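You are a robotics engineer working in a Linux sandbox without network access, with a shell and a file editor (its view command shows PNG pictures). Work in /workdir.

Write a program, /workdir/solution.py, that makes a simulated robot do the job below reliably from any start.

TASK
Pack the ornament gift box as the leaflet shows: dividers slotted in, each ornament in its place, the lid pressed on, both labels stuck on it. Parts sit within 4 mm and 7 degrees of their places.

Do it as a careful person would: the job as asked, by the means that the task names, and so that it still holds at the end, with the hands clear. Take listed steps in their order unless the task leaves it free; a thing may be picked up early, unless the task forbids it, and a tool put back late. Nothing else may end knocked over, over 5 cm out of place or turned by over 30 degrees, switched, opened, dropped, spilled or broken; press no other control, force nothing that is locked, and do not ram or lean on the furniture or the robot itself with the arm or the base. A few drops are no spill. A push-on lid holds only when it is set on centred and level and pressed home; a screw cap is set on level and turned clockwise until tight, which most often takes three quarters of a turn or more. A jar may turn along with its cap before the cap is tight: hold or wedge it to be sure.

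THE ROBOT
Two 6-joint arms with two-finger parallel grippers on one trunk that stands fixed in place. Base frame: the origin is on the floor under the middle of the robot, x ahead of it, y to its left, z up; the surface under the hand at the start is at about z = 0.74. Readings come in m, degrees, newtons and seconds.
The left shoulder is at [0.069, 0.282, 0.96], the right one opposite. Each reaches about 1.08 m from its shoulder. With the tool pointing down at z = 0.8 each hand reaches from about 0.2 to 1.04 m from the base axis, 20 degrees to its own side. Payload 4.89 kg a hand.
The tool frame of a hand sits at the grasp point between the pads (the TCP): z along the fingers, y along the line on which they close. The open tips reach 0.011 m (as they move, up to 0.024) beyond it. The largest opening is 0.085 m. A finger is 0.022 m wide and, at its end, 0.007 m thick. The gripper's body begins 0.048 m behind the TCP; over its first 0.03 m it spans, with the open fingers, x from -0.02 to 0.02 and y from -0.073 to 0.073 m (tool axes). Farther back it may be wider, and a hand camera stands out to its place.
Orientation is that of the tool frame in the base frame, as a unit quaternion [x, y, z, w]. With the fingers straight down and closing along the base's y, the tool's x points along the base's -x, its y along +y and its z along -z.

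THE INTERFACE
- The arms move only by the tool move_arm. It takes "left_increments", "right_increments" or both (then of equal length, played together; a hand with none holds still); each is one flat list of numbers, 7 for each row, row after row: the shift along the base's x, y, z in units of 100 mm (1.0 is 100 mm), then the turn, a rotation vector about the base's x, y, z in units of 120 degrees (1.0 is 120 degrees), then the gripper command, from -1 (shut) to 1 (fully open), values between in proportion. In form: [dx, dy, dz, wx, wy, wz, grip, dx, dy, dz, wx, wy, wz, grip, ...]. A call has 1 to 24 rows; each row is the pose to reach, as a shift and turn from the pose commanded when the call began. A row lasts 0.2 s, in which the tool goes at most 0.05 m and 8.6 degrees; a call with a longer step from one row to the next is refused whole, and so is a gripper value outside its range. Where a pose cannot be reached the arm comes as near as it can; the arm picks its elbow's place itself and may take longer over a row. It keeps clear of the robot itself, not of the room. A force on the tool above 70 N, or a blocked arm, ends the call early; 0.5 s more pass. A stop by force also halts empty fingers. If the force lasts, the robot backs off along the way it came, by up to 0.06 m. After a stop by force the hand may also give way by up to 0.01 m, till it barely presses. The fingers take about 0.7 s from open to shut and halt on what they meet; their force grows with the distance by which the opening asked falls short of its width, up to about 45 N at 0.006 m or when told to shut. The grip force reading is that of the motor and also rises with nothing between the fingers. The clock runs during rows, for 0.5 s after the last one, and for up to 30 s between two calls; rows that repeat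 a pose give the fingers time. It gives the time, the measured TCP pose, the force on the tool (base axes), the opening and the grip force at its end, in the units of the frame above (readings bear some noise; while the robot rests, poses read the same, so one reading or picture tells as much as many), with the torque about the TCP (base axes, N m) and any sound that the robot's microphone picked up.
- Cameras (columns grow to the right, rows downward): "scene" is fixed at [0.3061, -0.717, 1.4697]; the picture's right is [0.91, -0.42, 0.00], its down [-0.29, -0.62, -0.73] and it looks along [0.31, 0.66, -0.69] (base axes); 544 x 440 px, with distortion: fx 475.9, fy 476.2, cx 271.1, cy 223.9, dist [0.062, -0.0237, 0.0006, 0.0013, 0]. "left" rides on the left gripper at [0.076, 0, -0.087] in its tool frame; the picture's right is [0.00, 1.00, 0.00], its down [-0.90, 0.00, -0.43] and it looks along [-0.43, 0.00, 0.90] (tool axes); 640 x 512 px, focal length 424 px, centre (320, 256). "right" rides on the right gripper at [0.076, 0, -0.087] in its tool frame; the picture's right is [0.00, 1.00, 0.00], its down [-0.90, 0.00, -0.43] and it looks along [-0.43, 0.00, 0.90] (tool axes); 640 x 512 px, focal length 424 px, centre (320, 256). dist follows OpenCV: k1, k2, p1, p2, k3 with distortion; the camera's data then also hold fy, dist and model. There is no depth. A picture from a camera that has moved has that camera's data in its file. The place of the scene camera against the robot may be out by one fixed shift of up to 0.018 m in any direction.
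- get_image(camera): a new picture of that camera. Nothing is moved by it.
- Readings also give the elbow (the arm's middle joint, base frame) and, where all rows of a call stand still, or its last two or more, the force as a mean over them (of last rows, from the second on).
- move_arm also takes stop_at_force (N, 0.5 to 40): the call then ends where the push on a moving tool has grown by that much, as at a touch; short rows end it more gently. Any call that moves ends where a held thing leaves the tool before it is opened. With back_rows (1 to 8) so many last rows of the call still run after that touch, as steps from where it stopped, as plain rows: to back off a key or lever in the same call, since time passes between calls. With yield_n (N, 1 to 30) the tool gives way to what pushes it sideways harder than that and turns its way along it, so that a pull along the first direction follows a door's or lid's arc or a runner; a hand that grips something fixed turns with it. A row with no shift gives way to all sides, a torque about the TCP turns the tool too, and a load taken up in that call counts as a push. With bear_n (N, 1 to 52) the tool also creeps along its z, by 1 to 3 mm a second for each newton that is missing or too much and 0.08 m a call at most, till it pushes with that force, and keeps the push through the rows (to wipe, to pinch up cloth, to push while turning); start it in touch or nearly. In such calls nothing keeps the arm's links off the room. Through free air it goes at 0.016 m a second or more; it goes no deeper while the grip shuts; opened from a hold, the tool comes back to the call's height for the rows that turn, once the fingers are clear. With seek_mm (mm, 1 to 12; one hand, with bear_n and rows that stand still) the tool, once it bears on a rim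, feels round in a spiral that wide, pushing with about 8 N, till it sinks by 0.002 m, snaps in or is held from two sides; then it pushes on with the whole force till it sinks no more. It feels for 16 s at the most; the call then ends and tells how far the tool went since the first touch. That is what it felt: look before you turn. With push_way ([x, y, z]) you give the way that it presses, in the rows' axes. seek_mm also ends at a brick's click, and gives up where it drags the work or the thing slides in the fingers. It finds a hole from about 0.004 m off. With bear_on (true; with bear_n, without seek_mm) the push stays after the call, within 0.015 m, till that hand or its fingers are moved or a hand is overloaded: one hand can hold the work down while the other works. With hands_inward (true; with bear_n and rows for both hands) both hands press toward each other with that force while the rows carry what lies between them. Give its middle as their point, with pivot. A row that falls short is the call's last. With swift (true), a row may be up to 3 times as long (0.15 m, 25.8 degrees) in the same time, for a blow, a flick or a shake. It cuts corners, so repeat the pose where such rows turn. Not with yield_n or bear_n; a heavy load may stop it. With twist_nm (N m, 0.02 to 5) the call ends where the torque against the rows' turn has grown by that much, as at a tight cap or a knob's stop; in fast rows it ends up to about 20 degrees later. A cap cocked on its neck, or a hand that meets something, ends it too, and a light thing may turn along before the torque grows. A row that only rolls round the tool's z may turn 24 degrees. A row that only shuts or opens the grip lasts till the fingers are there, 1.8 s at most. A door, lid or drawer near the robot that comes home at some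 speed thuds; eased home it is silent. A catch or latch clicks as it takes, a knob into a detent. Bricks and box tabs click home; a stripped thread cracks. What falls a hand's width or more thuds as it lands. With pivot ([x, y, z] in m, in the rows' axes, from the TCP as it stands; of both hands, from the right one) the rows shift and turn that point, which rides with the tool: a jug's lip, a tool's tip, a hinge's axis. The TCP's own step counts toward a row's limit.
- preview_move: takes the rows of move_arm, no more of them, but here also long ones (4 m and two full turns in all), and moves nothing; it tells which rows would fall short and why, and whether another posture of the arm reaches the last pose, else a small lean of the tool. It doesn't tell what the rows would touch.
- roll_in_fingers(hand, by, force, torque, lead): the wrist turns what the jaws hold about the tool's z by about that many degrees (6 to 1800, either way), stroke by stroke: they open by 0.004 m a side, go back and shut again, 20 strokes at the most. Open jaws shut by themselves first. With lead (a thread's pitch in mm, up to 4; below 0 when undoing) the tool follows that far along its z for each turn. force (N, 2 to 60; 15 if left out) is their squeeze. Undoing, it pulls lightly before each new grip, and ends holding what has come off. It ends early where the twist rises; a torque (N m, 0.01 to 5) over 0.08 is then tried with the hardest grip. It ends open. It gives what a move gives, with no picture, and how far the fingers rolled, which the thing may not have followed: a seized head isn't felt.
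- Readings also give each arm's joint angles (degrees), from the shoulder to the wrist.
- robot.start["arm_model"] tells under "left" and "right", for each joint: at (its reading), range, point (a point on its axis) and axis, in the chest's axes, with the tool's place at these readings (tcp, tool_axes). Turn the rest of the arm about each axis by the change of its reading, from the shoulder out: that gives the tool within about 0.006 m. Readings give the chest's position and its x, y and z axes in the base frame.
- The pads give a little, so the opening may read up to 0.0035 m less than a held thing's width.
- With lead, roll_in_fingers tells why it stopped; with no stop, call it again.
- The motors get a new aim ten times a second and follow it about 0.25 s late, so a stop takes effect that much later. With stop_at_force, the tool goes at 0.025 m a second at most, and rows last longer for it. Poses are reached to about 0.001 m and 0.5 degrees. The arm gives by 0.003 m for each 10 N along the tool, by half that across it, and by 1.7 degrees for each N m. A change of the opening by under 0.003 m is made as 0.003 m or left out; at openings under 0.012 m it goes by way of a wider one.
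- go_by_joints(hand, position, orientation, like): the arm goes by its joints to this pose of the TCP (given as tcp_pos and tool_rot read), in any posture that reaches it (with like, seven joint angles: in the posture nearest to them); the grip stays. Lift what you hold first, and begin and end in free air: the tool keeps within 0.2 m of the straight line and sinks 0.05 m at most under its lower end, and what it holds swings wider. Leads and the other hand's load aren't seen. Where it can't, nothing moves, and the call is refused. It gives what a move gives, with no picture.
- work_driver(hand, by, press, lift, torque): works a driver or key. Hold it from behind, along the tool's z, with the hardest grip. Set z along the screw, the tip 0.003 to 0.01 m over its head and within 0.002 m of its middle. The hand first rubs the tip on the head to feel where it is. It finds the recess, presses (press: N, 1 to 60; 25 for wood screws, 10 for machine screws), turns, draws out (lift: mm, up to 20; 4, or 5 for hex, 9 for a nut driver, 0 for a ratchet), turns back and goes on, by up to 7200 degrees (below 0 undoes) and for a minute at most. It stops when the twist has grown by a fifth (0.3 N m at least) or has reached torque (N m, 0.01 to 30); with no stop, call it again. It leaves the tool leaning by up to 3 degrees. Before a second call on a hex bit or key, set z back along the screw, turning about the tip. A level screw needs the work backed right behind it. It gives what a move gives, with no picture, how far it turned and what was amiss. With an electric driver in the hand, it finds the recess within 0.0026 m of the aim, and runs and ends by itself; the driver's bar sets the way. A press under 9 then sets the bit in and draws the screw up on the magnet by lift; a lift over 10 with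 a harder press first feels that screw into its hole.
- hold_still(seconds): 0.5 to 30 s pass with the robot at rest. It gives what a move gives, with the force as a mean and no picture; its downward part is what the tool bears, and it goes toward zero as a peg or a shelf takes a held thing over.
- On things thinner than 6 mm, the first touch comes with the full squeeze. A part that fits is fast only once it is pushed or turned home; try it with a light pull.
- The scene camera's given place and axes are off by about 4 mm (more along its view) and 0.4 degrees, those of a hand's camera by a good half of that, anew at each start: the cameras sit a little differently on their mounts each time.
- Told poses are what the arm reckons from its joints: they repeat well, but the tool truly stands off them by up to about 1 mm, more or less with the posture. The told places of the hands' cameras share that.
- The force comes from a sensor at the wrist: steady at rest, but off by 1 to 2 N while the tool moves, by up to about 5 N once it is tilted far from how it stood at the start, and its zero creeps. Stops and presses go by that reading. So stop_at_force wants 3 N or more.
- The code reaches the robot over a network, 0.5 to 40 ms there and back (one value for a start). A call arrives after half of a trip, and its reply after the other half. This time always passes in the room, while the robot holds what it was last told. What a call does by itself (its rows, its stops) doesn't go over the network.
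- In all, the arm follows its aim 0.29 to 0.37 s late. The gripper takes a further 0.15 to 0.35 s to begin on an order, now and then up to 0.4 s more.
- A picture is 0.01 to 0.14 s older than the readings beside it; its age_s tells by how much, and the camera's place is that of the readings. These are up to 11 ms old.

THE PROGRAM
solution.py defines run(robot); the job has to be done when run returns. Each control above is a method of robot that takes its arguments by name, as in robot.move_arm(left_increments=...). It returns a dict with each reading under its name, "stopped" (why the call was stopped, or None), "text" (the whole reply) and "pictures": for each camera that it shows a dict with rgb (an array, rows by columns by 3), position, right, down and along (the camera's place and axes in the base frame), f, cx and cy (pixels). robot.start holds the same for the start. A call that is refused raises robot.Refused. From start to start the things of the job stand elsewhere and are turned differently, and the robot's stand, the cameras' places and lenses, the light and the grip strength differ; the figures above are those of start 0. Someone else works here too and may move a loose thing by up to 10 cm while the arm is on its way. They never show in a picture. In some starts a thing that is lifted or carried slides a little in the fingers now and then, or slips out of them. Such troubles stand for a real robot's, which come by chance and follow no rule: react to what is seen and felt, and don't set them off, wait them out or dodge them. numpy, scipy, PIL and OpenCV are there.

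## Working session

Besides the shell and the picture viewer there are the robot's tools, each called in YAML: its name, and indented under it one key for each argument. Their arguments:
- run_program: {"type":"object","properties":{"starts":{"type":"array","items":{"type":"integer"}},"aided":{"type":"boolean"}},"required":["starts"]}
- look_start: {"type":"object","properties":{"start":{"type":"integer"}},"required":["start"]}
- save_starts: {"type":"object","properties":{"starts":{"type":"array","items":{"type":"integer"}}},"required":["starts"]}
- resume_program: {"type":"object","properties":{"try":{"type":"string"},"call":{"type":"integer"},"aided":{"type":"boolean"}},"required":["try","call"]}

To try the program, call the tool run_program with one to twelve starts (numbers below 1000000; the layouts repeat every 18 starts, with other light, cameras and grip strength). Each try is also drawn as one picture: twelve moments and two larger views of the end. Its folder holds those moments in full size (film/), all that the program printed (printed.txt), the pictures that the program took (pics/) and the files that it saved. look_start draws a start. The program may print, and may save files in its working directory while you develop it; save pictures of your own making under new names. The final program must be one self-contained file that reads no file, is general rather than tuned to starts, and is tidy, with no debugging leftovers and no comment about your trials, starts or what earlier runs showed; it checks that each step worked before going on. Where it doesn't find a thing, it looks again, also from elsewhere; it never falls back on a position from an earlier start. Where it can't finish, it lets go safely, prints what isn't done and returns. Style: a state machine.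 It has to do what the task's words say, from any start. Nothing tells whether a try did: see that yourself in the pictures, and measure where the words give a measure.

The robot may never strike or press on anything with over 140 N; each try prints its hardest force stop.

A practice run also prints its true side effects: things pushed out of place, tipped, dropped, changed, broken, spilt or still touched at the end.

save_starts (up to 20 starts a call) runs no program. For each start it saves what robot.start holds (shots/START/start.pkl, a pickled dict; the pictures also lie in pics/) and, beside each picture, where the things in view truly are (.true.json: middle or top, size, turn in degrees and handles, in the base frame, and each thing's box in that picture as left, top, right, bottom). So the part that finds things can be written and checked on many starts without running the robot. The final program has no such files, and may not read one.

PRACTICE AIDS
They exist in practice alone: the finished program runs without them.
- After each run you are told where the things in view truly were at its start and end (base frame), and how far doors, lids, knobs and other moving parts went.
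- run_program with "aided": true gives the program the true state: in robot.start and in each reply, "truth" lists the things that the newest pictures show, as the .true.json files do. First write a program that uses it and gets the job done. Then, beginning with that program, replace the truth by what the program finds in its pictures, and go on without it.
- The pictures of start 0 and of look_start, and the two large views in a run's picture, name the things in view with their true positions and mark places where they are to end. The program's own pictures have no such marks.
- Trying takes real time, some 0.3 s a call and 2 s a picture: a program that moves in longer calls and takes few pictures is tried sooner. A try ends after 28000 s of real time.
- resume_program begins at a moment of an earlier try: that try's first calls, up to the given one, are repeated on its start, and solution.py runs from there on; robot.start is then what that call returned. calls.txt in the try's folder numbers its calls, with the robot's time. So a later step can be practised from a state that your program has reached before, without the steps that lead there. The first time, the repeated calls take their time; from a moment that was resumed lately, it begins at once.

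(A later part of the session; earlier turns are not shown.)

run_program:
  starts: [210,211,212,213,214,215,216,217,218,219,220,221]

```text
start 210: the program ran to its end; ended at 1056 s after 554 calls; force stops 0; side effects: none; picture: runs/106_start210/film.png
truly, at the start (base frame, m): large kraft tray middle [0.553, -0.073, 0.762], turned 82.0 degrees; long divider middle [0.753, -0.077, 0.764], turned -57.0 degrees; short divider middle [0.781, -0.059, 0.764], turned -57.0 degrees; short divider middle [0.81, -0.04, 0.764], turned -57.0 degrees; red bauble middle [0.799, 0.216, 0.764], turned -15.0 degrees; red bauble middle [0.663, 0.16, 0.764], turned -114.0 degrees; gold bauble middle [0.492, 0.35, 0.76], turned 162.0 degrees; gold bauble middle [0.689, 0.097, 0.76], turned 99.0 degrees; red yarn ball middle [0.627, 0.083, 0.756], turned -54.0 degrees; red yarn ball middle [0.512, 0.086, 0.756], turned 105.0 degrees; gilded pine cone middle [0.723, 0.32, 0.759], turned 180.0 degrees; gilded pine cone middle [0.723, 0.2, 0.759], turned 0.0 degrees; berry sprig middle [0.821, 0.439, 0.754], turned -106.0 degrees; cinnamon bundle middle [0.933, 0.231, 0.752], turned -3.0 degrees; berry sprig middle [0.815, 0.142, 0.758], turned 103.0 degrees; cinnamon bundle middle [0.953, 0.317, 0.752], turned 2.0 degrees
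truly, at the end (base frame, m): large kraft tray middle [0.562, -0.073, 0.762], turned 82.0 degrees; long divider middle [0.562, -0.072, 0.762], turned 82.0 degrees; short divider middle [0.57, -0.015, 0.762], turned -7.0 degrees; short divider middle [0.554, -0.129, 0.762], turned -8.0 degrees; red bauble middle [0.611, -0.166, 0.763], turned -141.0 degrees; red bauble middle [0.514, 0.019, 0.763], turned 177.0 degrees; gold bauble middle [0.491, -0.15, 0.763], turned -104.0 degrees; gold bauble middle [0.633, 0.003, 0.763], turned -22.0 degrees; red yarn ball middle [0.528, -0.154, 0.76], turned -122.0 degrees; red yarn ball middle [0.597, 0.007, 0.76], turned 67.0 degrees; gilded pine cone middle [0.576, -0.16, 0.76], turned -9.0 degrees; berry sprig middle [0.585, -0.076, 0.758], turned -7.0 degrees; cinnamon bundle middle [0.501, -0.064, 0.756], turned -98.0 degrees; berry sprig middle [0.541, -0.07, 0.758], turned 172.0 degrees; cinnamon bundle middle [0.623, -0.08, 0.756], turned -97.0 degrees; striped price label middle [0.519, 0.001, 0.786], turned -98.0 degrees
The box is packed.

start 211: the program ran to its end; ended at 1062 s after 560 calls; force stops 0; side effects: none; picture: runs/106_start211/film.png
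truly, at the start (base frame, m): large kraft tray middle [0.621, 0.005, 0.762], turned 77.0 degrees; long divider middle [0.78, 0.03, 0.764], turned -106.0 degrees; short divider middle [0.813, 0.02, 0.764], turned -106.0 degrees; short divider middle [0.846, 0.011, 0.764], turned -106.0 degrees; red bauble middle [0.659, 0.482, 0.764], turned 12.0 degrees; red bauble middle [0.482, 0.218, 0.76], turned -92.0 degrees; gold bauble middle [0.718, 0.179, 0.76], turned -129.0 degrees; gold bauble middle [0.736, 0.472, 0.764], turned -173.0 degrees; red yarn ball middle [0.573, 0.517, 0.756], turned 41.0 degrees; red yarn ball middle [0.635, 0.344, 0.76], turned -179.0 degrees; gilded pine cone middle [0.773, 0.42, 0.759], turned 180.0 degrees; gilded pine cone middle [0.773, 0.3, 0.759], turned 0.0 degrees; berry sprig middle [0.615, 0.176, 0.754], turned 77.0 degrees; cinnamon bundle middle [0.953, 0.466, 0.754], turned -21.0 degrees; berry sprig middle [0.869, 0.265, 0.758], turned 57.0 degrees; cinnamon bundle middle [0.982, 0.365, 0.752], turned -119.0 degrees
truly, at the end (base frame, m): large kraft tray middle [0.619, 0.006, 0.762], turned 77.0 degrees; long divider middle [0.619, 0.006, 0.762], turned -103.0 degrees; short divider middle [0.632, 0.062, 0.762], turned 167.0 degrees; short divider middle [0.606, -0.05, 0.762], turned 167.0 degrees; red bauble middle [0.658, -0.091, 0.763], turned 95.0 degrees; red bauble middle [0.58, 0.104, 0.763], turned -174.0 degrees; gold bauble middle [0.698, 0.076, 0.763], turned 111.0 degrees; gold bauble middle [0.541, -0.064, 0.763], turned -53.0 degrees; red yarn ball middle [0.575, -0.07, 0.76], turned -75.0 degrees; red yarn ball middle [0.662, 0.083, 0.76], turned 72.0 degrees; gilded pine cone middle [0.624, -0.08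, 0.76], turned -14.0 degrees; gilded pine cone middle [0.614, 0.094, 0.76], turned 168.0 degrees; berry sprig middle [0.597, 0.012, 0.758], turned 167.0 degrees; cinnamon bundle middle [0.679, -0.007, 0.756], turned -103.0 degrees; berry sprig middle [0.64, 0.001, 0.758], turned -13.0 degrees; cinnamon bundle middle [0.559, 0.02, 0.756], turned 76.0 degrees
the long divider: the tray was not where it had been
The box is packed.

start 212: the program ran to its end; ended at 1072 s after 565 calls; force stops 0; side effects: none; picture: runs/106_start212/film.png
truly, at the start (base frame, m): large kraft tray middle [0.606, -0.061, 0.762], turned 110.0 degrees; long divider middle [0.848, -0.025, 0.764], turned -90.0 degrees; short divider middle [0.882, -0.025, 0.764], turned -90.0 degrees; short divider middle [0.916, -0.025, 0.764], turned -90.0 degrees; red bauble middle [0.422, 0.11, 0.76], turned -156.0 degrees; red bauble middle [0.691, 0.168, 0.764], turned 8.0 degrees; gold bauble middle [0.886, 0.089, 0.76], turned -74.0 degrees; gold bauble middle [0.641, 0.144, 0.764], turned -85.0 degrees; red yarn ball middle [0.638, 0.444, 0.756], turned 102.0 degrees; red yarn ball middle [0.53, 0.136, 0.756], turned -120.0 degrees; gilded pine cone middle [0.775, 0.319, 0.759], turned -178.0 degrees; gilded pine cone middle [0.779, 0.199, 0.759], turned 2.0 degrees; berry sprig middle [0.501, 0.316, 0.754], turned -98.0 degrees; cinnamon bundle middle [0.932, 0.36, 0.755], turned -24.0 degrees; berry sprig middle [0.793, 0.1, 0.757], turned 23.0 degrees; cinnamon bundle middle [0.892, 0.223, 0.756], turned -92.0 degrees
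truly, at the end (base frame, m): large kraft tray middle [0.608, -0.062, 0.762], turned 110.0 degrees; long divider middle [0.609, -0.062, 0.762], turned -70.0 degrees; short divider middle [0.589, -0.009, 0.762], turned -160.0 degrees; short divider middle [0.628, -0.116, 0.762], turned -160.0 degrees; red bauble middle [0.694, -0.122, 0.763], turned -6.0 degrees; red bauble middle [0.523, -0.004, 0.763], turned -83.0 degrees; gold bauble middle [0.581, -0.164, 0.763], turned -149.0 degrees; gold bauble middle [0.636, 0.04, 0.763], turned -165.0 degrees; red yarn ball middle [0.613, -0.151, 0.76], turned -13.0 degrees; red yarn ball middle [0.604, 0.025, 0.76], turned -162.0 degrees; gilded pine cone middle [0.66, -0.132, 0.76], turned 19.0 degrees; gilded pine cone middle [0.556, 0.008, 0.76], turned -159.0 degrees; berry sprig middle [0.629, -0.054, 0.758], turned 20.0 degrees; cinnamon bundle middle [0.665, -0.042, 0.756], turned -70.0 degrees; berry sprig middle [0.587, -0.069, 0.758], turned -160.0 degrees; cinnamon bundle middle [0.55, -0.083, 0.756], turned -70.0 degrees
The box is packed.

start 213: the program ran to its end; ended at 1054 s after 541 calls; force stops 0; side effects: none; picture: runs/106_start213/film.png
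truly, at the start (base frame, m): large kraft tray middle [0.439, -0.077, 0.762], turned -38.0 degrees; long divider middle [0.659, -0.115, 0.764], turned -108.0 degrees; short divider middle [0.691, -0.126, 0.764], turned -108.0 degrees; short divider middle [0.724, -0.136, 0.764], turned -108.0 degrees; red bauble middle [0.832, 0.32, 0.76], turned -126.0 degrees; red bauble middle [0.717, 0.253, 0.764], turned -145.0 degrees; gold bauble middle [0.642, 0.077, 0.76], turned 90.0 degrees; gold bauble middle [0.475, 0.136, 0.764], turned 177.0 degrees; red yarn ball middle [0.422, 0.118, 0.756], turned -95.0 degrees; red yarn ball middle [0.494, 0.358, 0.76], turned -119.0 degrees; gilded pine cone middle [0.623, 0.32, 0.759], turned 180.0 degrees; gilded pine cone middle [0.623, 0.2, 0.759], turned 0.0 degrees; berry sprig middle [0.679, 0.396, 0.757], turned -125.0 degrees; cinnamon bundle middle [0.832, 0.26, 0.752], turned -177.0 degrees; berry sprig middle [0.3, 0.274, 0.754], turned -3.0 degrees; cinnamon bundle middle [0.682, 0.15, 0.756], turned 5.0 degrees
truly, at the end (base frame, m): large kraft tray middle [0.439, -0.075, 0.762], turned -39.0 degrees; long divider middle [0.438, -0.075, 0.762], turned 141.0 degrees; short divider middle [0.394, -0.039, 0.762], turned -130.0 degrees; short divider middle [0.483, -0.111, 0.762], turned -129.0 degrees; red bauble middle [0.543, -0.081, 0.763], turned -154.0 degrees; red bauble middle [0.334, -0.069, 0.763], turned -126.0 degrees; gold bauble middle [0.468, -0.176, 0.763], turned 50.0 degrees; gold bauble middle [0.41, 0.026, 0.763], turned 176.0 degrees; red yarn ball middle [0.389, -0.002, 0.76], turned -110.0 degrees; red yarn ball middle [0.489, -0.147, 0.76], turned -147.0 degrees; gilded pine cone middle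 [0.518, -0.11, 0.76], turned 50.0 degrees; gilded pine cone middle [0.358, -0.042, 0.76], turned -128.0 degrees; berry sprig middle [0.453, -0.058, 0.758], turned 51.0 degrees; cinnamon bundle middle [0.477, -0.027, 0.756], turned 141.0 degrees; berry sprig middle [0.424, -0.093, 0.758], turned -129.0 degrees; cinnamon bundle middle [0.399, -0.123, 0.756], turned -40.0 degrees
The box is packed.

start 214: the program ran to its end; ended at 1078 s after 529 calls; force stops 0; side effects: none; picture: runs/106_start214/film.png
truly, at the start (base frame, m): large kraft tray middle [0.393, 0.053, 0.762], turned -7.0 degrees; long divider middle [0.697, 0.093, 0.764], turned -89.0 degrees; short divider middle [0.731, 0.094, 0.764], turned -89.0 degrees; short divider middle [0.765, 0.095, 0.764], turned -89.0 degrees; red bauble middle [0.53, 0.471, 0.764], turned 17.0 degrees; red bauble middle [0.605, 0.204, 0.76], turned -4.0 degrees; gold bauble middle [0.621, 0.508, 0.76], turned 92.0 degrees; gold bauble middle [0.415, 0.396, 0.76], turned 83.0 degrees; red yarn ball middle [0.377, 0.518, 0.756], turned -66.0 degrees; red yarn ball middle [0.407, 0.261, 0.756], turned -101.0 degrees; gilded pine cone middle [0.628, 0.427, 0.759], turned -179.0 degrees; gilded pine cone middle [0.63, 0.307, 0.759], turned 1.0 degrees; berry sprig middle [0.606, 0.05, 0.754], turned 46.0 degrees; cinnamon bundle middle [0.76, 0.516, 0.755], turned -151.0 degrees; berry sprig middle [0.741, 0.345, 0.758], turned 12.0 degrees; cinnamon bundle middle [0.879, 0.399, 0.752], turned -89.0 degrees
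truly, at the end (base frame, m): large kraft tray middle [0.394, 0.05, 0.762], turned -6.0 degrees; long divider middle [0.394, 0.05, 0.762], turned -6.0 degrees; short divider middle [0.337, 0.056, 0.762], turned -97.0 degrees; short divider middle [0.451, 0.044, 0.762], turned -96.0 degrees; red bauble middle [0.487, 0.101, 0.763], turned 64.0 degrees; red bauble middle [0.302, 0.0, 0.763], turned 14.0 degrees; gold bauble middle [0.473, -0.018, 0.763], turned -9.0 degrees; gold bauble middle [0.315, 0.119, 0.763], turned 79.0 degrees; red yarn ball middle [0.473, 0.016, 0.76], turned -83.0 degrees; red yarn ball middle [0.314, 0.083, 0.76], turned -77.0 degrees; gilded pine cone middle [0.48, 0.066, 0.76], turned 82.0 degrees; gilded pine cone middle [0.308, 0.035, 0.76], turned -95.0 degrees; berry sprig middle [0.391, 0.027, 0.758], turned -96.0 degrees; cinnamon bundle middle [0.387, -0.012, 0.756], turned 173.0 degrees; berry sprig middle [0.396, 0.071, 0.758], turned 84.0 degrees; cinnamon bundle middle [0.399, 0.11, 0.756], turned -6.0 degrees
the long divider: the left arm stopped in row 15 (left hand): the held thing left the tool
The box is packed.

start 215: the program ran to its end; ended at 1114 s after 573 calls; force stops 0; side effects: none; picture: runs/106_start215/film.png
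truly, at the start (base frame, m): large kraft tray middle [0.579, -0.003, 0.762], turned 167.0 degrees; long divider middle [0.848, -0.025, 0.764], turned -90.0 degrees; short divider middle [0.882, -0.025, 0.764], turned -90.0 degrees; short divider middle [0.916, -0.025, 0.764], turned -90.0 degrees; red bauble middle [0.562, 0.328, 0.756], turned -78.0 degrees; red bauble middle [0.778, -0.109, 0.76], turned -148.0 degrees; gold bauble middle [0.714, 0.331, 0.765], turned -166.0 degrees; gold bauble middle [0.792, 0.446, 0.76], turned -161.0 degrees; red yarn ball middle [0.598, 0.259, 0.756], turned 158.0 degrees; red yarn ball middle [0.508, 0.153, 0.756], turned -42.0 degrees; gilded pine cone middle [0.773, 0.32, 0.759], turned 180.0 degrees; gilded pine cone middle [0.773, 0.2, 0.759], turned 0.0 degrees; berry sprig middle [0.755, -0.009, 0.754], turned -20.0 degrees; cinnamon bundle middle [0.882, 0.297, 0.756], turned -177.0 degrees; berry sprig middle [0.869, 0.202, 0.758], turned 34.0 degrees; cinnamon bundle middle [1.011, 0.273, 0.752], turned -76.0 degrees
truly, at the end (base frame, m): large kraft tray middle [0.577, -0.005, 0.762], turned 166.0 degrees; long divider middle [0.577, -0.004, 0.762], turned 166.0 degrees; short divider middle [0.522, 0.01, 0.762], turned -104.0 degrees; short divider middle [0.633, -0.018, 0.762], turned -104.0 degrees; red bauble middle [0.676, 0.033, 0.763], turned 60.0 degrees; red bauble middle [0.479, -0.041, 0.763], turned 98.0 degrees; gold bauble middle [0.508, 0.075, 0.763], turned -79.0 degrees; gold bauble middle [0.649, -0.083, 0.763], turned 69.0 degrees; red yarn ball middle [0.654, -0.047, 0.76], turned 156.0 degrees; red yarn ball middle [0.501, 0.04, 0.76], turned -30.0 degrees; gilded pine cone middle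 [0.665, 0.0, 0.76], turned 75.0 degrees; gilded pine cone middle [0.49, -0.008, 0.76], turned -103.0 degrees; berry sprig middle [0.572, -0.026, 0.758], turned -104.0 degrees; cinnamon bundle middle [0.562, -0.063, 0.756], turned 165.0 degrees; berry sprig middle [0.583, 0.018, 0.758], turned 76.0 degrees; cinnamon bundle middle [0.592, 0.055, 0.756], turned -14.0 degrees
The box is packed.

start 216: the program ran to its end; ended at 1194 s after 614 calls; force stops 0; side effects: none; picture: runs/106_start216/film.png
truly, at the start (base frame, m): large kraft tray middle [0.674, -0.017, 0.762], turned -93.0 degrees; long divider middle [0.795, -0.017, 0.764], turned -89.0 degrees; short divider middle [0.829, -0.016, 0.764], turned -89.0 degrees; short divider middle [0.863, -0.015, 0.764], turned -89.0 degrees; red bauble middle [0.613, 0.172, 0.764], turned 70.0 degrees; red bauble middle [0.479, 0.311, 0.76], turned 46.0 degrees; gold bauble middle [0.717, 0.26, 0.764], turned -2.0 degrees; gold bauble middle [0.827, 0.187, 0.764], turned -169.0 degrees; red yarn ball middle [0.83, 0.093, 0.756], turned 101.0 degrees; red yarn ball middle [0.407, 0.286, 0.756], turned -175.0 degrees; gilded pine cone middle [0.731, 0.325, 0.759], turned -180.0 degrees; gilded pine cone middle [0.732, 0.205, 0.759], turned 0.0 degrees; berry sprig middle [0.717, 0.413, 0.757], turned 57.0 degrees; cinnamon bundle middle [0.845, 0.329, 0.756], turned -90.0 degrees; berry sprig middle [0.509, 0.053, 0.754], turned 179.0 degrees; cinnamon bundle middle [1.006, 0.342, 0.752], turned -86.0 degrees
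truly, at the end (base frame, m): large kraft tray middle [0.673, -0.018, 0.762], turned -93.0 degrees; long divider middle [0.673, -0.017, 0.762], turned -93.0 degrees; short divider middle [0.676, 0.04, 0.762], turned 176.0 degrees; short divider middle [0.67, -0.074, 0.762], turned 178.0 degrees; red bauble middle [0.618, 0.072, 0.763], turned -17.0 degrees; red bauble middle [0.728, -0.106, 0.763], turned 158.0 degrees; gold bauble middle [0.608, -0.099, 0.763], turned -96.0 degrees; gold bauble middle [0.738, 0.066, 0.763], turned -18.0 degrees; red yarn ball middle [0.702, 0.065, 0.76], turned 37.0 degrees; red yarn ball middle [0.644, -0.1, 0.76], turned 104.0 degrees; gilded pine cone middle [0.694, -0.102, 0.76], turned -5.0 degrees; gilded pine cone middle [0.653, 0.069, 0.76], turned 178.0 degrees; berry sprig middle [0.696, -0.018, 0.758], turned -4.0 degrees; cinnamon bundle middle [0.613, -0.015, 0.756], turned -94.0 degrees; berry sprig middle [0.651, -0.016, 0.758], turned 177.0 degrees; cinnamon bundle middle [0.734, -0.02, 0.756], turned -93.0 degrees
the long divider: it caught on the way in
The box is packed.

start 217: the program ran to its end; ended at 1211 s after 609 calls; force stops 0; side effects: none; picture: runs/106_start217/film.png
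truly, at the start (base frame, m): large kraft tray middle [0.718, -0.04, 0.762], turned -91.0 degrees; long divider middle [0.84, -0.054, 0.764], turned -100.0 degrees; short divider middle [0.874, -0.06, 0.764], turned -100.0 degrees; short divider middle [0.907, -0.066, 0.764], turned -100.0 degrees; red bauble middle [0.585, 0.425, 0.76], turned -40.0 degrees; red bauble middle [0.57, 0.105, 0.76], turned -2.0 degrees; gold bauble middle [0.462, 0.294, 0.76], turned -93.0 degrees; gold bauble middle [0.675, 0.185, 0.764], turned -102.0 degrees; red yarn ball middle [0.593, -0.073, 0.756], turned -86.0 degrees; red yarn ball middle [0.571, 0.207, 0.756], turned 78.0 degrees; gilded pine cone middle [0.773, 0.32, 0.759], turned 180.0 degrees; gilded pine cone middle [0.773, 0.2, 0.759], turned 0.0 degrees; berry sprig middle [0.856, 0.285, 0.758], turned 148.0 degrees; cinnamon bundle middle [0.903, 0.152, 0.756], turned -95.0 degrees; berry sprig middle [1.008, 0.29, 0.754], turned 35.0 degrees; cinnamon bundle middle [0.813, 0.462, 0.752], turned 32.0 degrees
truly, at the end (base frame, m): large kraft tray middle [0.723, -0.043, 0.762], turned -91.0 degrees; long divider middle [0.723, -0.042, 0.762], turned -91.0 degrees; short divider middle [0.724, 0.015, 0.762], turned 179.0 degrees; short divider middle [0.722, -0.1, 0.762], turned 179.0 degrees; red bauble middle [0.783, -0.133, 0.763], turned 136.0 degrees; red bauble middle [0.664, 0.043, 0.763], turned -93.0 degrees; gold bauble middle [0.661, -0.126, 0.763], turned 7.0 degrees; gold bauble middle [0.785, 0.041, 0.763], turned 171.0 degrees; red yarn ball middle [0.749, 0.04, 0.76], turned -130.0 degrees; red yarn ball middle [0.696, -0.128, 0.76], turned 0.0 degrees; gilded pine cone middle [0.746, -0.128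, 0.76], turned -2.0 degrees; gilded pine cone middle [0.699, 0.042, 0.76], turned -180.0 degrees; berry sprig middle [0.701, -0.043, 0.758], turned 179.0 degrees; cinnamon bundle middle [0.661, -0.042, 0.756], turned -92.0 degrees; berry sprig middle [0.744, -0.044, 0.758], turned -1.0 degrees; cinnamon bundle middle [0.784, -0.044, 0.756], turned 89.0 degrees
the second short divider: the right arm stopped in row 11 (right hand): the held thing left the tool
the lid: it caught on the tray's rim
The box is packed.

start 218: the program ran to its end; ended at 1102 s after 566 calls; force stops 0; side effects: none; picture: runs/106_start218/film.png
truly, at the start (base frame, m): large kraft tray middle [0.46, 0.019, 0.762], turned 175.0 degrees; long divider middle [0.673, -0.016, 0.764], turned -73.0 degrees; short divider middle [0.705, -0.006, 0.764], turned -73.0 degrees; short divider middle [0.738, 0.003, 0.764], turned -73.0 degrees; red bauble middle [0.395, 0.298, 0.76], turned -24.0 degrees; red bauble middle [0.645, 0.492, 0.756], turned 125.0 degrees; gold bauble middle [0.338, 0.161, 0.76], turned -31.0 degrees; gold bauble middle [0.508, 0.212, 0.764], turned 23.0 degrees; red yarn ball middle [0.727, 0.388, 0.76], turned 85.0 degrees; red yarn ball middle [0.717, 0.463, 0.756], turned 27.0 degrees; gilded pine cone middle [0.623, 0.37, 0.759], turned 180.0 degrees; gilded pine cone middle [0.623, 0.25, 0.759], turned 0.0 degrees; berry sprig middle [0.812, 0.305, 0.754], turned -7.0 degrees; cinnamon bundle middle [0.437, 0.448, 0.752], turned -158.0 degrees; berry sprig middle [0.678, 0.248, 0.758], turned 0.0 degrees; cinnamon bundle middle [0.741, 0.188, 0.756], turned 81.0 degrees
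truly, at the end (base frame, m): large kraft tray middle [0.462, 0.018, 0.762], turned 174.0 degrees; long divider middle [0.463, 0.018, 0.762], turned 174.0 degrees; short divider middle [0.406, 0.024, 0.762], turned -96.0 degrees; short divider middle [0.52, 0.012, 0.762], turned -96.0 degrees; red bauble middle [0.371, -0.033, 0.763], turned -21.0 degrees; red bauble middle [0.548, 0.07, 0.761], turned -114.0 degrees; gold bauble middle [0.383, 0.086, 0.763], turned -65.0 degrees; gold bauble middle [0.541, -0.05, 0.763], turned 100.0 degrees; red yarn ball middle [0.381, 0.051, 0.76], turned 84.0 degrees; red yarn ball middle [0.543, -0.015, 0.76], turned 22.0 degrees; gilded pine cone middle [0.548, 0.033, 0.76], turned 83.0 degrees; gilded pine cone middle [0.376, 0.002, 0.76], turned -95.0 degrees; berry sprig middle [0.465, 0.04, 0.758], turned 84.0 degrees; cinnamon bundle middle [0.467, 0.079, 0.756], turned 174.0 degrees; berry sprig middle [0.46, -0.004, 0.758], turned -96.0 degrees; cinnamon bundle middle [0.455, -0.043, 0.756], turned 174.0 degrees
the long divider: the right arm stopped in row 6 (right hand): the held thing left the tool
the second red bauble: the left arm stopped in row 17 (left hand): the held thing left the tool
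The box is packed.

start 219: the program ran to its end; ended at 1036 s after 551 calls; force stops 0; side effects: none; picture: runs/106_start219/film.png
truly, at the start (base frame, m): large kraft tray middle [0.437, -0.062, 0.762], turned 95.0 degrees; long divider middle [0.659, -0.07, 0.764], turned -90.0 degrees; short divider middle [0.693, -0.07, 0.764], turned -90.0 degrees; short divider middle [0.727, -0.07, 0.764], turned -90.0 degrees; red bauble middle [0.377, 0.151, 0.76], turned 170.0 degrees; red bauble middle [0.598, 0.032, 0.76], turned -106.0 degrees; gold bauble middle [0.73, 0.046, 0.76], turned -179.0 degrees; gold bauble middle [0.74, 0.16, 0.764], turned 3.0 degrees; red yarn ball middle [0.427, 0.336, 0.756], turned -38.0 degrees; red yarn ball middle [0.718, 0.253, 0.76], turned -147.0 degrees; gilded pine cone middle [0.623, 0.32, 0.759], turned 180.0 degrees; gilded pine cone middle [0.623, 0.2, 0.759], turned 0.0 degrees; berry sprig middle [0.654, 0.407, 0.757], turned -150.0 degrees; cinnamon bundle middle [0.79, 0.402, 0.754], turned 58.0 degrees; berry sprig middle [0.524, 0.389, 0.758], turned -22.0 degrees; cinnamon bundle middle [0.876, 0.25, 0.752], turned -34.0 degrees
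truly, at the end (base frame, m): large kraft tray middle [0.442, -0.067, 0.762], turned 95.0 degrees; long divider middle [0.442, -0.067, 0.762], turned -85.0 degrees; short divider middle [0.437, -0.01, 0.762], turned -175.0 degrees; short divider middle [0.447, -0.124, 0.762], turned -175.0 degrees; red bauble middle [0.508, -0.146, 0.763], turned 62.0 degrees; gold bauble middle [0.495, 0.026, 0.763], turned -165.0 degrees; gold bauble middle [0.388, -0.158, 0.763], turned -3.0 degrees; red yarn ball middle [0.425, -0.152, 0.76], turned -107.0 degrees; red yarn ball middle [0.46, 0.019, 0.76], turned 141.0 degrees; gilded pine cone middle [0.473, -0.147, 0.76], turned 4.0 degrees; berry sprig middle [0.463, -0.064, 0.758], turned 5.0 degrees; cinnamon bundle middle [0.502, -0.06, 0.756], turned -85.0 degrees; berry sprig middle [0.419, -0.068, 0.758], turned -175.0 degrees; cinnamon bundle middle [0.38, -0.072, 0.756], turned -85.0 degrees; striped price label middle [0.384, -0.003, 0.786], turned -85.0 degrees; plain caution label middle [0.396, -0.139, 0.786], turned -85.0 degrees
The box is packed.

start 220: the program ran to its end; ended at 1161 s after 582 calls; force stops 0; side effects: none; picture: runs/106_start220/film.png
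truly, at the start (base frame, m): large kraft tray middle [0.58, -0.016, 0.762], turned -130.0 degrees; long divider middle [0.894, -0.064, 0.764], turned -90.0 degrees; short divider middle [0.928, -0.064, 0.764], turned -90.0 degrees; short divider middle [0.962, -0.064, 0.764], turned -90.0 degrees; red bauble middle [0.552, 0.286, 0.76], turned 63.0 degrees; red bauble middle [0.726, 0.196, 0.764], turned 8.0 degrees; gold bauble middle [0.784, 0.003, 0.76], turned 159.0 degrees; gold bauble middle [0.81, 0.098, 0.76], turned -7.0 degrees; red yarn ball middle [0.557, 0.189, 0.756], turned -68.0 degrees; red yarn ball middle [0.729, 0.39, 0.76], turned 122.0 degrees; gilded pine cone middle [0.815, 0.37, 0.759], turned 178.0 degrees; gilded pine cone middle [0.811, 0.25, 0.759], turned -2.0 degrees; berry sprig middle [0.638, 0.401, 0.757], turned 46.0 degrees; cinnamon bundle middle [1.117, 0.328, 0.752], turned -97.0 degrees; berry sprig middle [1.03, 0.25, 0.754], turned 27.0 degrees; cinnamon bundle middle [0.913, 0.184, 0.756], turned -153.0 degrees
truly, at the end (base frame, m): large kraft tray middle [0.58, -0.013, 0.762], turned -130.0 degrees; long divider middle [0.581, -0.012, 0.762], turned -130.0 degrees; short divider middle [0.618, 0.032, 0.762], turned 140.0 degrees; short divider middle [0.544, -0.056, 0.762], turned 140.0 degrees; red bauble middle [0.57, -0.117, 0.763], turned 132.0 degrees; red bauble middle [0.59, 0.092, 0.763], turned -164.0 degrees; gold bauble middle [0.682, 0.014, 0.763], turned 145.0 degrees; gold bauble middle [0.479, -0.038, 0.763], turned 145.0 degrees; red yarn ball middle [0.653, 0.035, 0.76], turned 19.0 degrees; red yarn ball middle [0.508, -0.059, 0.76], turned -7.0 degrees; gilded pine cone middle [0.546, -0.091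, 0.76], turned -42.0 degrees; gilded pine cone middle [0.615, 0.067, 0.76], turned 138.0 degrees; berry sprig middle [0.564, 0.004, 0.758], turned 139.0 degrees; cinnamon bundle middle [0.626, -0.054, 0.756], turned -131.0 degrees; berry sprig middle [0.597, -0.026, 0.758], turned -41.0 degrees; cinnamon bundle middle [0.533, 0.027, 0.756], turned -130.0 degrees
The box is packed.

start 221: the program ran to its end; ended at 1166 s after 589 calls; force stops 0; side effects: none; picture: runs/106_start221/film.png
truly, at the start (base frame, m): large kraft tray middle [0.637, -0.036, 0.762], turned 127.0 degrees; long divider middle [0.893, -0.009, 0.764], turned -87.0 degrees; short divider middle [0.927, -0.008, 0.764], turned -87.0 degrees; short divider middle [0.961, -0.006, 0.764], turned -87.0 degrees; red bauble middle [0.562, 0.324, 0.76], turned 161.0 degrees; red bauble middle [0.641, 0.254, 0.76], turned -29.0 degrees; gold bauble middle [0.687, 0.143, 0.764], turned 26.0 degrees; gold bauble middle [0.807, 0.116, 0.76], turned 96.0 degrees; red yarn ball middle [0.701, 0.41, 0.756], turned -96.0 degrees; red yarn ball middle [0.803, 0.25, 0.76], turned -25.0 degrees; gilded pine cone middle [0.824, 0.315, 0.759], turned 179.0 degrees; gilded pine cone middle [0.822, 0.195, 0.759], turned -1.0 degrees; berry sprig middle [1.027, 0.331, 0.754], turned -158.0 degrees; cinnamon bundle middle [0.794, 0.458, 0.752], turned -140.0 degrees; berry sprig middle [0.823, -0.094, 0.754], turned 157.0 degrees; cinnamon bundle middle [0.919, 0.284, 0.756], turned -152.0 degrees
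truly, at the end (base frame, m): large kraft tray middle [0.638, -0.034, 0.762], turned 127.0 degrees; long divider middle [0.638, -0.034, 0.762], turned 127.0 degrees; short divider middle [0.603, 0.011, 0.762], turned 37.0 degrees; short divider middle [0.673, -0.08, 0.762], turned 37.0 degrees; red bauble middle [0.738, -0.064, 0.763], turned -67.0 degrees; red bauble middle [0.539, -0.002, 0.763], turned -74.0 degrees; gold bauble middle [0.635, 0.071, 0.763], turned -33.0 degrees; gold bauble middle [0.642, -0.139, 0.763], turned 62.0 degrees; red yarn ball middle [0.669, -0.115, 0.76], turned -146.0 degrees; red yarn ball middle [0.606, 0.049, 0.76], turned -65.0 degrees; gilded pine cone middle [0.708, -0.084, 0.76], turned 36.0 degrees; gilded pine cone middle [0.568, 0.019, 0.76], turned -141.0 degrees; berry sprig middle [0.654, -0.02, 0.758], turned 37.0 degrees; cinnamon bundle middle [0.686, 0.002, 0.756], turned -53.0 degrees; berry sprig middle [0.618, -0.047, 0.758], turned -143.0 degrees; cinnamon bundle middle [0.589, -0.073, 0.756], turned 127.0 degrees
The box is packed.
```

```bash
cd /workdir && cat endcheck.py && head -2 end102.txt && cat > end106.txt <<'E'
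210 T562,-73,82 L562,-72,82 D570,-15,-7 D554,-129,-8 R611,-166 R514,19 G491,-150 G633,3 Y528,-154 Y597,7 C576,-160,-9 S585,-76,-7 N501,-64,-98 S541,-70,172 N623,-80,-97 P519,1,-98
211 T619,6,77 L619,6,-103 D632,62,167 D606,-50,167 R658,-91 R580,104 G698,76 G541,-64 Y575,-70 Y662,83 C624,-80,-14 C614,94,168 S597,12,167 N679,-7,-103 S640,1,-13 N559,20,76
212 T608,-62,110 L609,-62,-70 D589,-9,-160 D628,-116,-160 R694,-122 R523,-4 G581,-164 G636,40 Y613,-151 Y604,25 C660,-132,19 C556,8,-159 S629,-54,20 N665,-42,-70 S587,-69,-160 N550,-83,-70
213 T439,-75,-39 L438,-75,141 D394,-39,-130 D483,-111,-129 R543,-81 R334,-69 G468,-176 G410,26 Y389,-2 Y489,-147 C518,-110,50 C358,-42,-128 S453,-58,51 N477,-27,141 S424,-93,-129 N399,-123,-40
214 T394,50,-6 L394,50,-6 D337,56,-97 D451,44,-96 R487,101 R302,0 G473,-18 G315,119 Y473,16 Y314,83 C480,66,82 C308,35,-95 S391,27,-96 N387,-12,173 S396,71,84 N399,110,-6
215 T577,-5,166 L577,-4,166 D522,10,-104 D633,-18,-104 R676,33 R479,-41 G508,75 G649,-83 Y654,-47 Y501,40 C665,0,75 C490,-8,-103 S572,-26,-104 N562,-63,165 S583,18,76 N592,55,-14
216 T673,-18,-93 L673,-17,-93 D676,40,176 D670,-74,178 R618,72 R728,-106 G608,-99 G738,66 Y702,65 Y644,-100 C694,-102,-5 C653,69,178 S696,-18,-4 N613,-15,-94 S651,-16,177 N734,-20,-93
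217 T723,-43,-91 L723,-42,-91 D724,15,179 D722,-100,179 R783,-133 R664,43 G661,-126 G785,41 Y749,40 Y696,-128 C746,-128,-2 C699,42,-180 S701,-43,179 N661,-42,-92 S744,-44,-1 N784,-44,89
218 T462,18,174 L463,18,174 D406,24,-96 D520,12,-96 R371,-33 R548,70 G383,86 G541,-50 Y381,51 Y543,-15 C548,33,83 C376,2,-95 S465,40,84 N467,79,174 S460,-4,-96 N455,-43,174
219 T442,-67,95 L442,-67,-85 D437,-10,-175 D447,-124,-175 R508,-146 G495,26 G388,-158 Y425,-152 Y460,19 C473,-147,4 S463,-64,5 N502,-60,-85 S419,-68,-175 N380,-72,-85 P384,-3,-85 W396,-139,-85
220 T580,-13,-130 L581,-12,-130 D618,32,140 D544,-56,140 R570,-117 R590,92 G682,14 G479,-38 Y653,35 Y508,-59 C546,-91,-42 C615,67,138 S564,4,139 N626,-54,-131 S597,-26,-41 N533,27,-130
221 T638,-34,127 L638,-34,127 D603,11,37 D673,-80,37 R738,-64 R539,-2 G635,71 G642,-139 Y669,-115 Y606,49 C708,-84,36 C568,19,-141 S654,-20,37 N686,2,-53 S618,-47,-143 N589,-73,127
E
python3 endcheck.py end106.txt; cat un.py; ls runs/106_start218 runs/106_start218/pics | head -30; ls runs/106_start218/pics | tail -30
```

```text
import sys, numpy as np
G={'R':(85.9,61.3),'G':(85.9,-61.3),'Y':(84,-24.8),'C':(83.7,24.8),'N':(0,60.4),'S':(0,21.7),'L':(0,0),'D':(57.3,0),'P':(68.3,52.2),'W':(68,-52.3),'K':(0,0)}
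wrap=lambda a,p=360:(a+p/2)%p-p/2
for line in open(sys.argv[1]):
    if not line.strip(): continue
    name,*items=line.split(); items=[(i[0],*map(float,i[1:].split(','))) for i in items]
    _,tx,ty,ta=items[0]; c,s=np.cos(np.radians(ta)),np.sin(np.radians(ta)); worst=[]; wa=0
    for k,x,y,*a in items[1:]:
        p=np.array([c*(x-tx)+s*(y-ty),-s*(x-tx)+c*(y-ty)]); g=np.array(G[k],float); sg=1 if p@g>=0 else -1
        e=np.linalg.norm(sg*p-g); an=0
        if k in 'CS': an=wrap(a[0]-90-ta-(0 if sg>0 else 180))
        elif k in 'NLPWK': an=wrap(a[0]-ta,180)
        elif k=='D': an=wrap(a[0]-90-ta,180)
        worst.append((round(e,1),k)); wa=max(wa,abs(an))
    print(name,len(items),'worst mm',*['%s%.1f'%(k,e) for e,k in sorted(worst)[::-1][:3]],'worst deg',wa)
200 T462,16,174 L463,16,174 D406,22,-96 D520,10,-96 R371,-35 G384,85 G541,-53 Y380,50 Y542,-17 C548,32,83 C376,0,-95 S464,37,84 N468,76,174 S458,-6,-96 N455,-45,173 K462,16,-6
201 T437,-66,94 L438,-65,-86 D433,-8,-176 D442,-123,-175 R504,-148 R372,13 G384,-158 Y419,-152 C469,-149,3 S460,-65,4 S416,-67,-176 N376,-70,-86 P382,-1,-86 W392,-137,-86 K437,-66,-86
210 16 worst mm Y2.6 R1.8 N1.8 worst deg 1.0
211 16 worst mm R1.5 R1.5 S1.4 worst deg 1.0
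212 16 worst mm R2.6 Y1.6 Y1.5 worst deg 1.0
213 16 worst mm N2.3 C2.3 S1.8 worst deg 1.0
214 16 worst mm Y2.0 R2.0 N2.0 worst deg 2.0
215 16 worst mm G4.2 Y2.8 R2.7 worst deg 1.0
216 16 worst mm C2.2 R2.0 R2.0 worst deg 2.0
217 16 worst mm R3.1 G2.0 Y1.6 worst deg 1.0
218 16 worst mm R5.8 G1.9 G1.9 worst deg 1.0
219 16 worst mm R2.8 G2.2 N1.8 worst deg 1.0
220 16 worst mm S3.1 Y2.6 N2.2 worst deg 2.0
221 16 worst mm N2.8 S2.7 C1.9 worst deg 2.0
# offline views of an unaided run
import sys,json,glob; sys.path.insert(0,'/workdir')
from viz import *
from PIL import Image
class Run:
    def __init__(s,d,tray):
        s.d=glob.glob('/workdir/runs/'+d)[0]+'/pics/'; s.files={int(f[-13:].split('/')[-1].split('_')[0]):f for f in sorted(glob.glob(s.d+'*.png')) if '/000_' not in f}
        s.ns=sorted(s.files); s.mount={'left':np.zeros(6),'right':np.zeros(6)}; s.grey={'left':None,'right':None}
        for h in s.mount: s.grey[h]=table_grey([s.view(n) for n in s.ns[:6] if s.hand(n)==h])
        s.tray=Frame(np.array([tray[0]*MM,tray[1]*MM,RIM]),tray[2])
        for ns in (s.ns[6:10],s.ns[10:14]):
            vs=[s.view(n) for n in ns]; sh,fr=zip(*(fit_at_any_depth(v,TRAY_FINE,s.tray) for v in vs))
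            s.mount[s.hand(ns[0])],s.tray,e=calibrate(vs,TRAY_FINE,fr)
    def hand(s,n): return s.files[n].split('_')[-1][:-4]
    def view(s,n,opening=OPEN):
        P=json.load(open(s.files[n][:-3]+'json')); P['rgb']=np.array(Image.open(s.files[n]).convert('RGB')); return View(P,opening,s.mount[s.hand(n)],s.grey[s.hand(n)])
    def track(s,v,reach=.008):
        _,f=home_in([v],TRAY_FINE,s.tray,reach,400*reach); sh,f=fit_outline([v],TRAY_FINE,f,both_ways=True)
        if sh>.3: s.tray=f
        return sh
runs/106_start218:
calls.txt
film
film.png
pics
printed.txt
solution.py

runs/106_start218/pics:
000_left.json
000_left.png
000_right.json
000_right.png
000_scene.json
000_scene.png
004_right.json
004_right.png
008_left.json
008_left.png
010_left.json
010_left.png
014_right.json
014_right.png
017_right.json
017_right.png
019_right.json
019_right.png
024_left.json
024_left.png
026_left.json
504_right.json
504_right.png
507_right.json
507_right.png
519_right.json
519_right.png
521_right.json
521_right.png
528_right.json
528_right.png
530_right.json
530_right.png
535_right.json
535_right.png
539_right.json
539_right.png
568_right.json
568_right.png
570_right.json
570_right.png
574_right.json
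574_right.png
576_right.json
576_right.png
581_right.json
581_right.png
584_right.json
584_right.png
613_right.json
613_right.png
```

View /workdir/runs/106_start218/film.png

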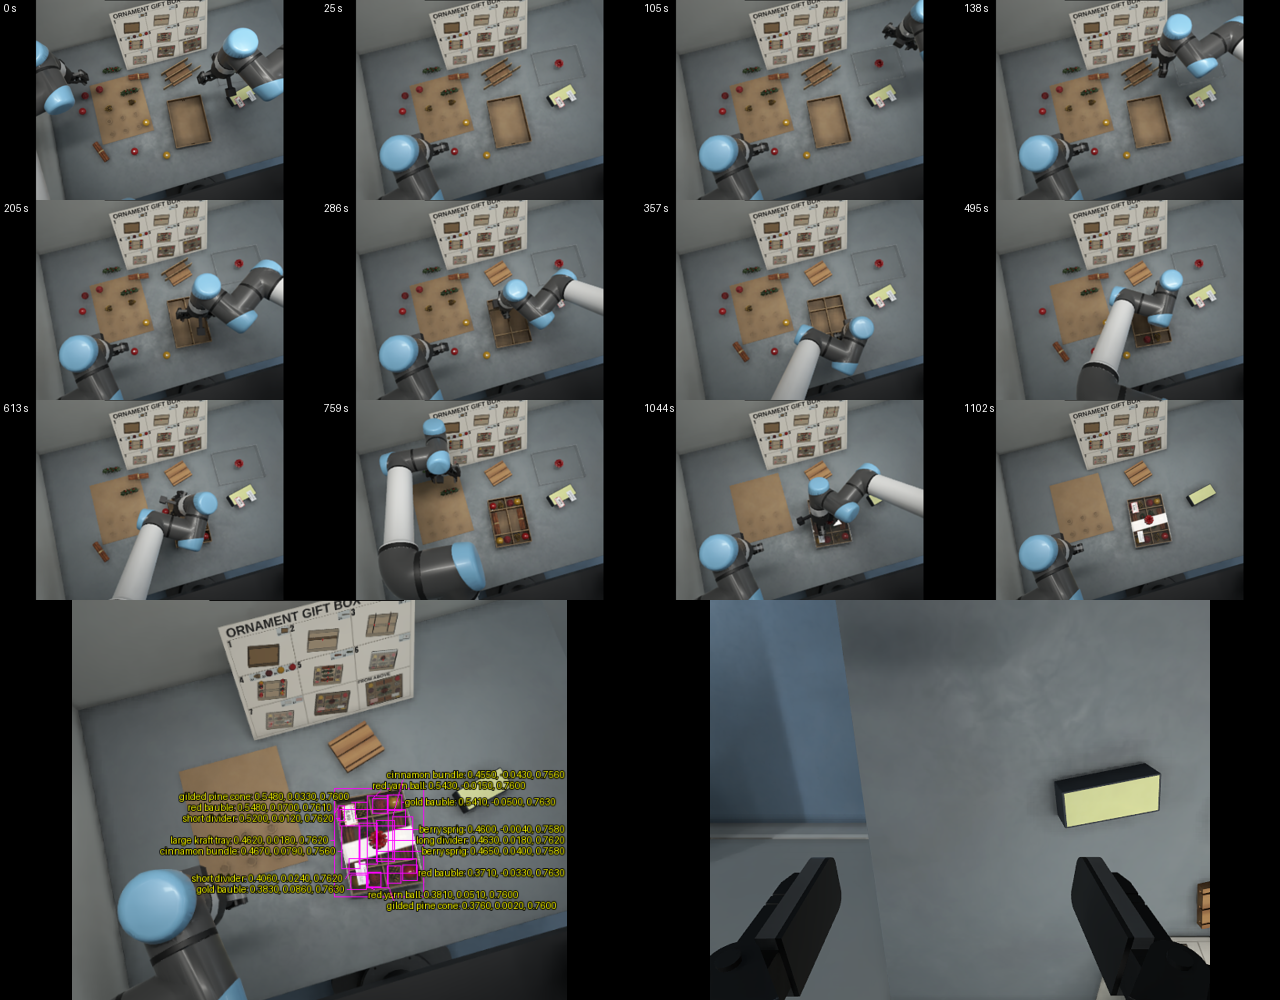

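```bash
cd /workdir; cat runs/106_start218/printed.txt; head -3 runs/106_start218/calls.txt; grep -n "left the tool" runs/106_start218/calls.txt | cut -c1-250; awk 'NR>=330 && NR<=385' runs/106_start218/calls.txt | cut -c1-160; cat viz.py
```

```text
the long divider: the right arm stopped in row 6 (right hand): the held thing left the tool
the second red bauble: the left arm stopped in row 17 (left hand): the held thing left the tool
The box is packed.
1 1.1 s move_arm
2 2.3 s move_arm
3 4.8 s move_arm
330 650.3 s move_arm
331 652.0 s move_arm
332 653.2 s move_arm
333 655.5 s move_arm
334 655.5 s get_image
335 658.5 s move_arm
336 658.6 s get_image
337 662.9 s move_arm
338 662.9 s get_image
339 664.8 s move_arm
340 665.7 s move_arm
341 668.1 s move_arm
342 669.8 s move_arm
343 670.8 s move_arm
344 672.4 s move_arm
345 676.7 s move_arm
346 676.7 s get_image
347 678.4 s move_arm
348 678.4 s get_image
349 679.7 s move_arm
350 681.0 s move_arm
351 684.5 s move_arm
352 685.7 s move_arm
353 687.8 s move_arm
354 690.2 s move_arm
355 690.2 s get_image
356 694.3 s move_arm
357 697.3 s move_arm
358 702.0 s move_arm
359 703.8 s move_arm
360 706.3 s move_arm
361 706.3 s get_image
362 710.4 s move_arm
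363 710.4 s get_image
364 713.7 s move_arm
365 713.7 s get_image
366 715.5 s move_arm
367 716.3 s move_arm
368 718.7 s move_arm
369 720.4 s move_arm
370 721.4 s move_arm
371 723.0 s move_arm
372 726.5 s move_arm
373 726.5 s get_image
374 728.2 s move_arm
375 728.3 s get_image
376 729.5 s move_arm
377 730.9 s move_arm
378 734.3 s move_arm
379 735.5 s move_arm
380 737.6 s move_arm
381 740.0 s move_arm
382 740.1 s get_image
383 744.3 s move_arm
384 747.4 s move_arm
385 751.8 s move_arm
from core import *
from geo import lp,gam
def overlay(v,O,f,measure=None,sc=1.5):
    measure=measure or measure_edges
    m=measure(v,O,f); e=misfit(v,O,f,m)
    im=np.clip(cv2.resize(gam(v.rgb[:,:,::-1],0.7)*(0.6+0.4*v.clear[...,None]),None,fx=sc,fy=sc,interpolation=cv2.INTER_CUBIC),0,255).astype(np.uint8)
    px,_,_,seen=O.in_view(v,f.pos,f.axes)
    for p in px[seen]: cv2.circle(im,tuple(((p+.5)*sc-.5).round().astype(int)),1,(255,0,0),-1)
    for p,x in zip(m[1],e): cv2.circle(im,tuple(((p+.5)*sc-.5).round().astype(int)),1,(0,255,0) if abs(x)<.8 else (0,0,255),-1)
    return im
def sheet(ims,n,f='tmp/a.png'):
    ims=list(ims)
    while len(ims)%n: ims.append(ims[0]*0)
    cv2.imwrite(f,np.vstack([np.hstack(ims[i:i+n]) for i in range(0,len(ims),n)]))
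import pickle,glob
np.set_printoptions(precision=3,suppress=True,linewidth=200)
def lv(run,n):
    d=pickle.load(open(glob.glob(f'/workdir/runs/{run:03d}_*')[0]+f'/v{n:04d}.pkl','rb')) if isinstance(run,int) else pickle.load(open(f'{run}/v{n:04d}.pkl','rb'))
    v=View(d,d['opening'],d['mount'],d['grey']); v.d=d; v.truth=d['truth']; v.pose=Pose(*d['pose']); v.tray=d['tray'] and Frame(*d['tray']); return v
def ttray(v):
    t=[x for x in v.truth or [] if 'kraft tray' in x['name']]
    return t and Frame(at_height(t[0]['centre'],RIM),v.tray.yaw+wrap(t[0]['yaw']-v.tray.yaw,180))
def plain(v,sc=1.0): return np.clip(cv2.resize(gam(v.rgb[:,:,::-1],0.7),None,fx=sc,fy=sc,interpolation=cv2.INTER_CUBIC),0,255).astype(np.uint8)
def dots(im,v,pts,col=(0,255,0),sc=1.0,r=1):
    for p in v.project(np.atleast_2d(pts)): cv2.circle(im,tuple(((p+.5)*sc-.5).round().astype(int)),r,col,-1)
    return im
```

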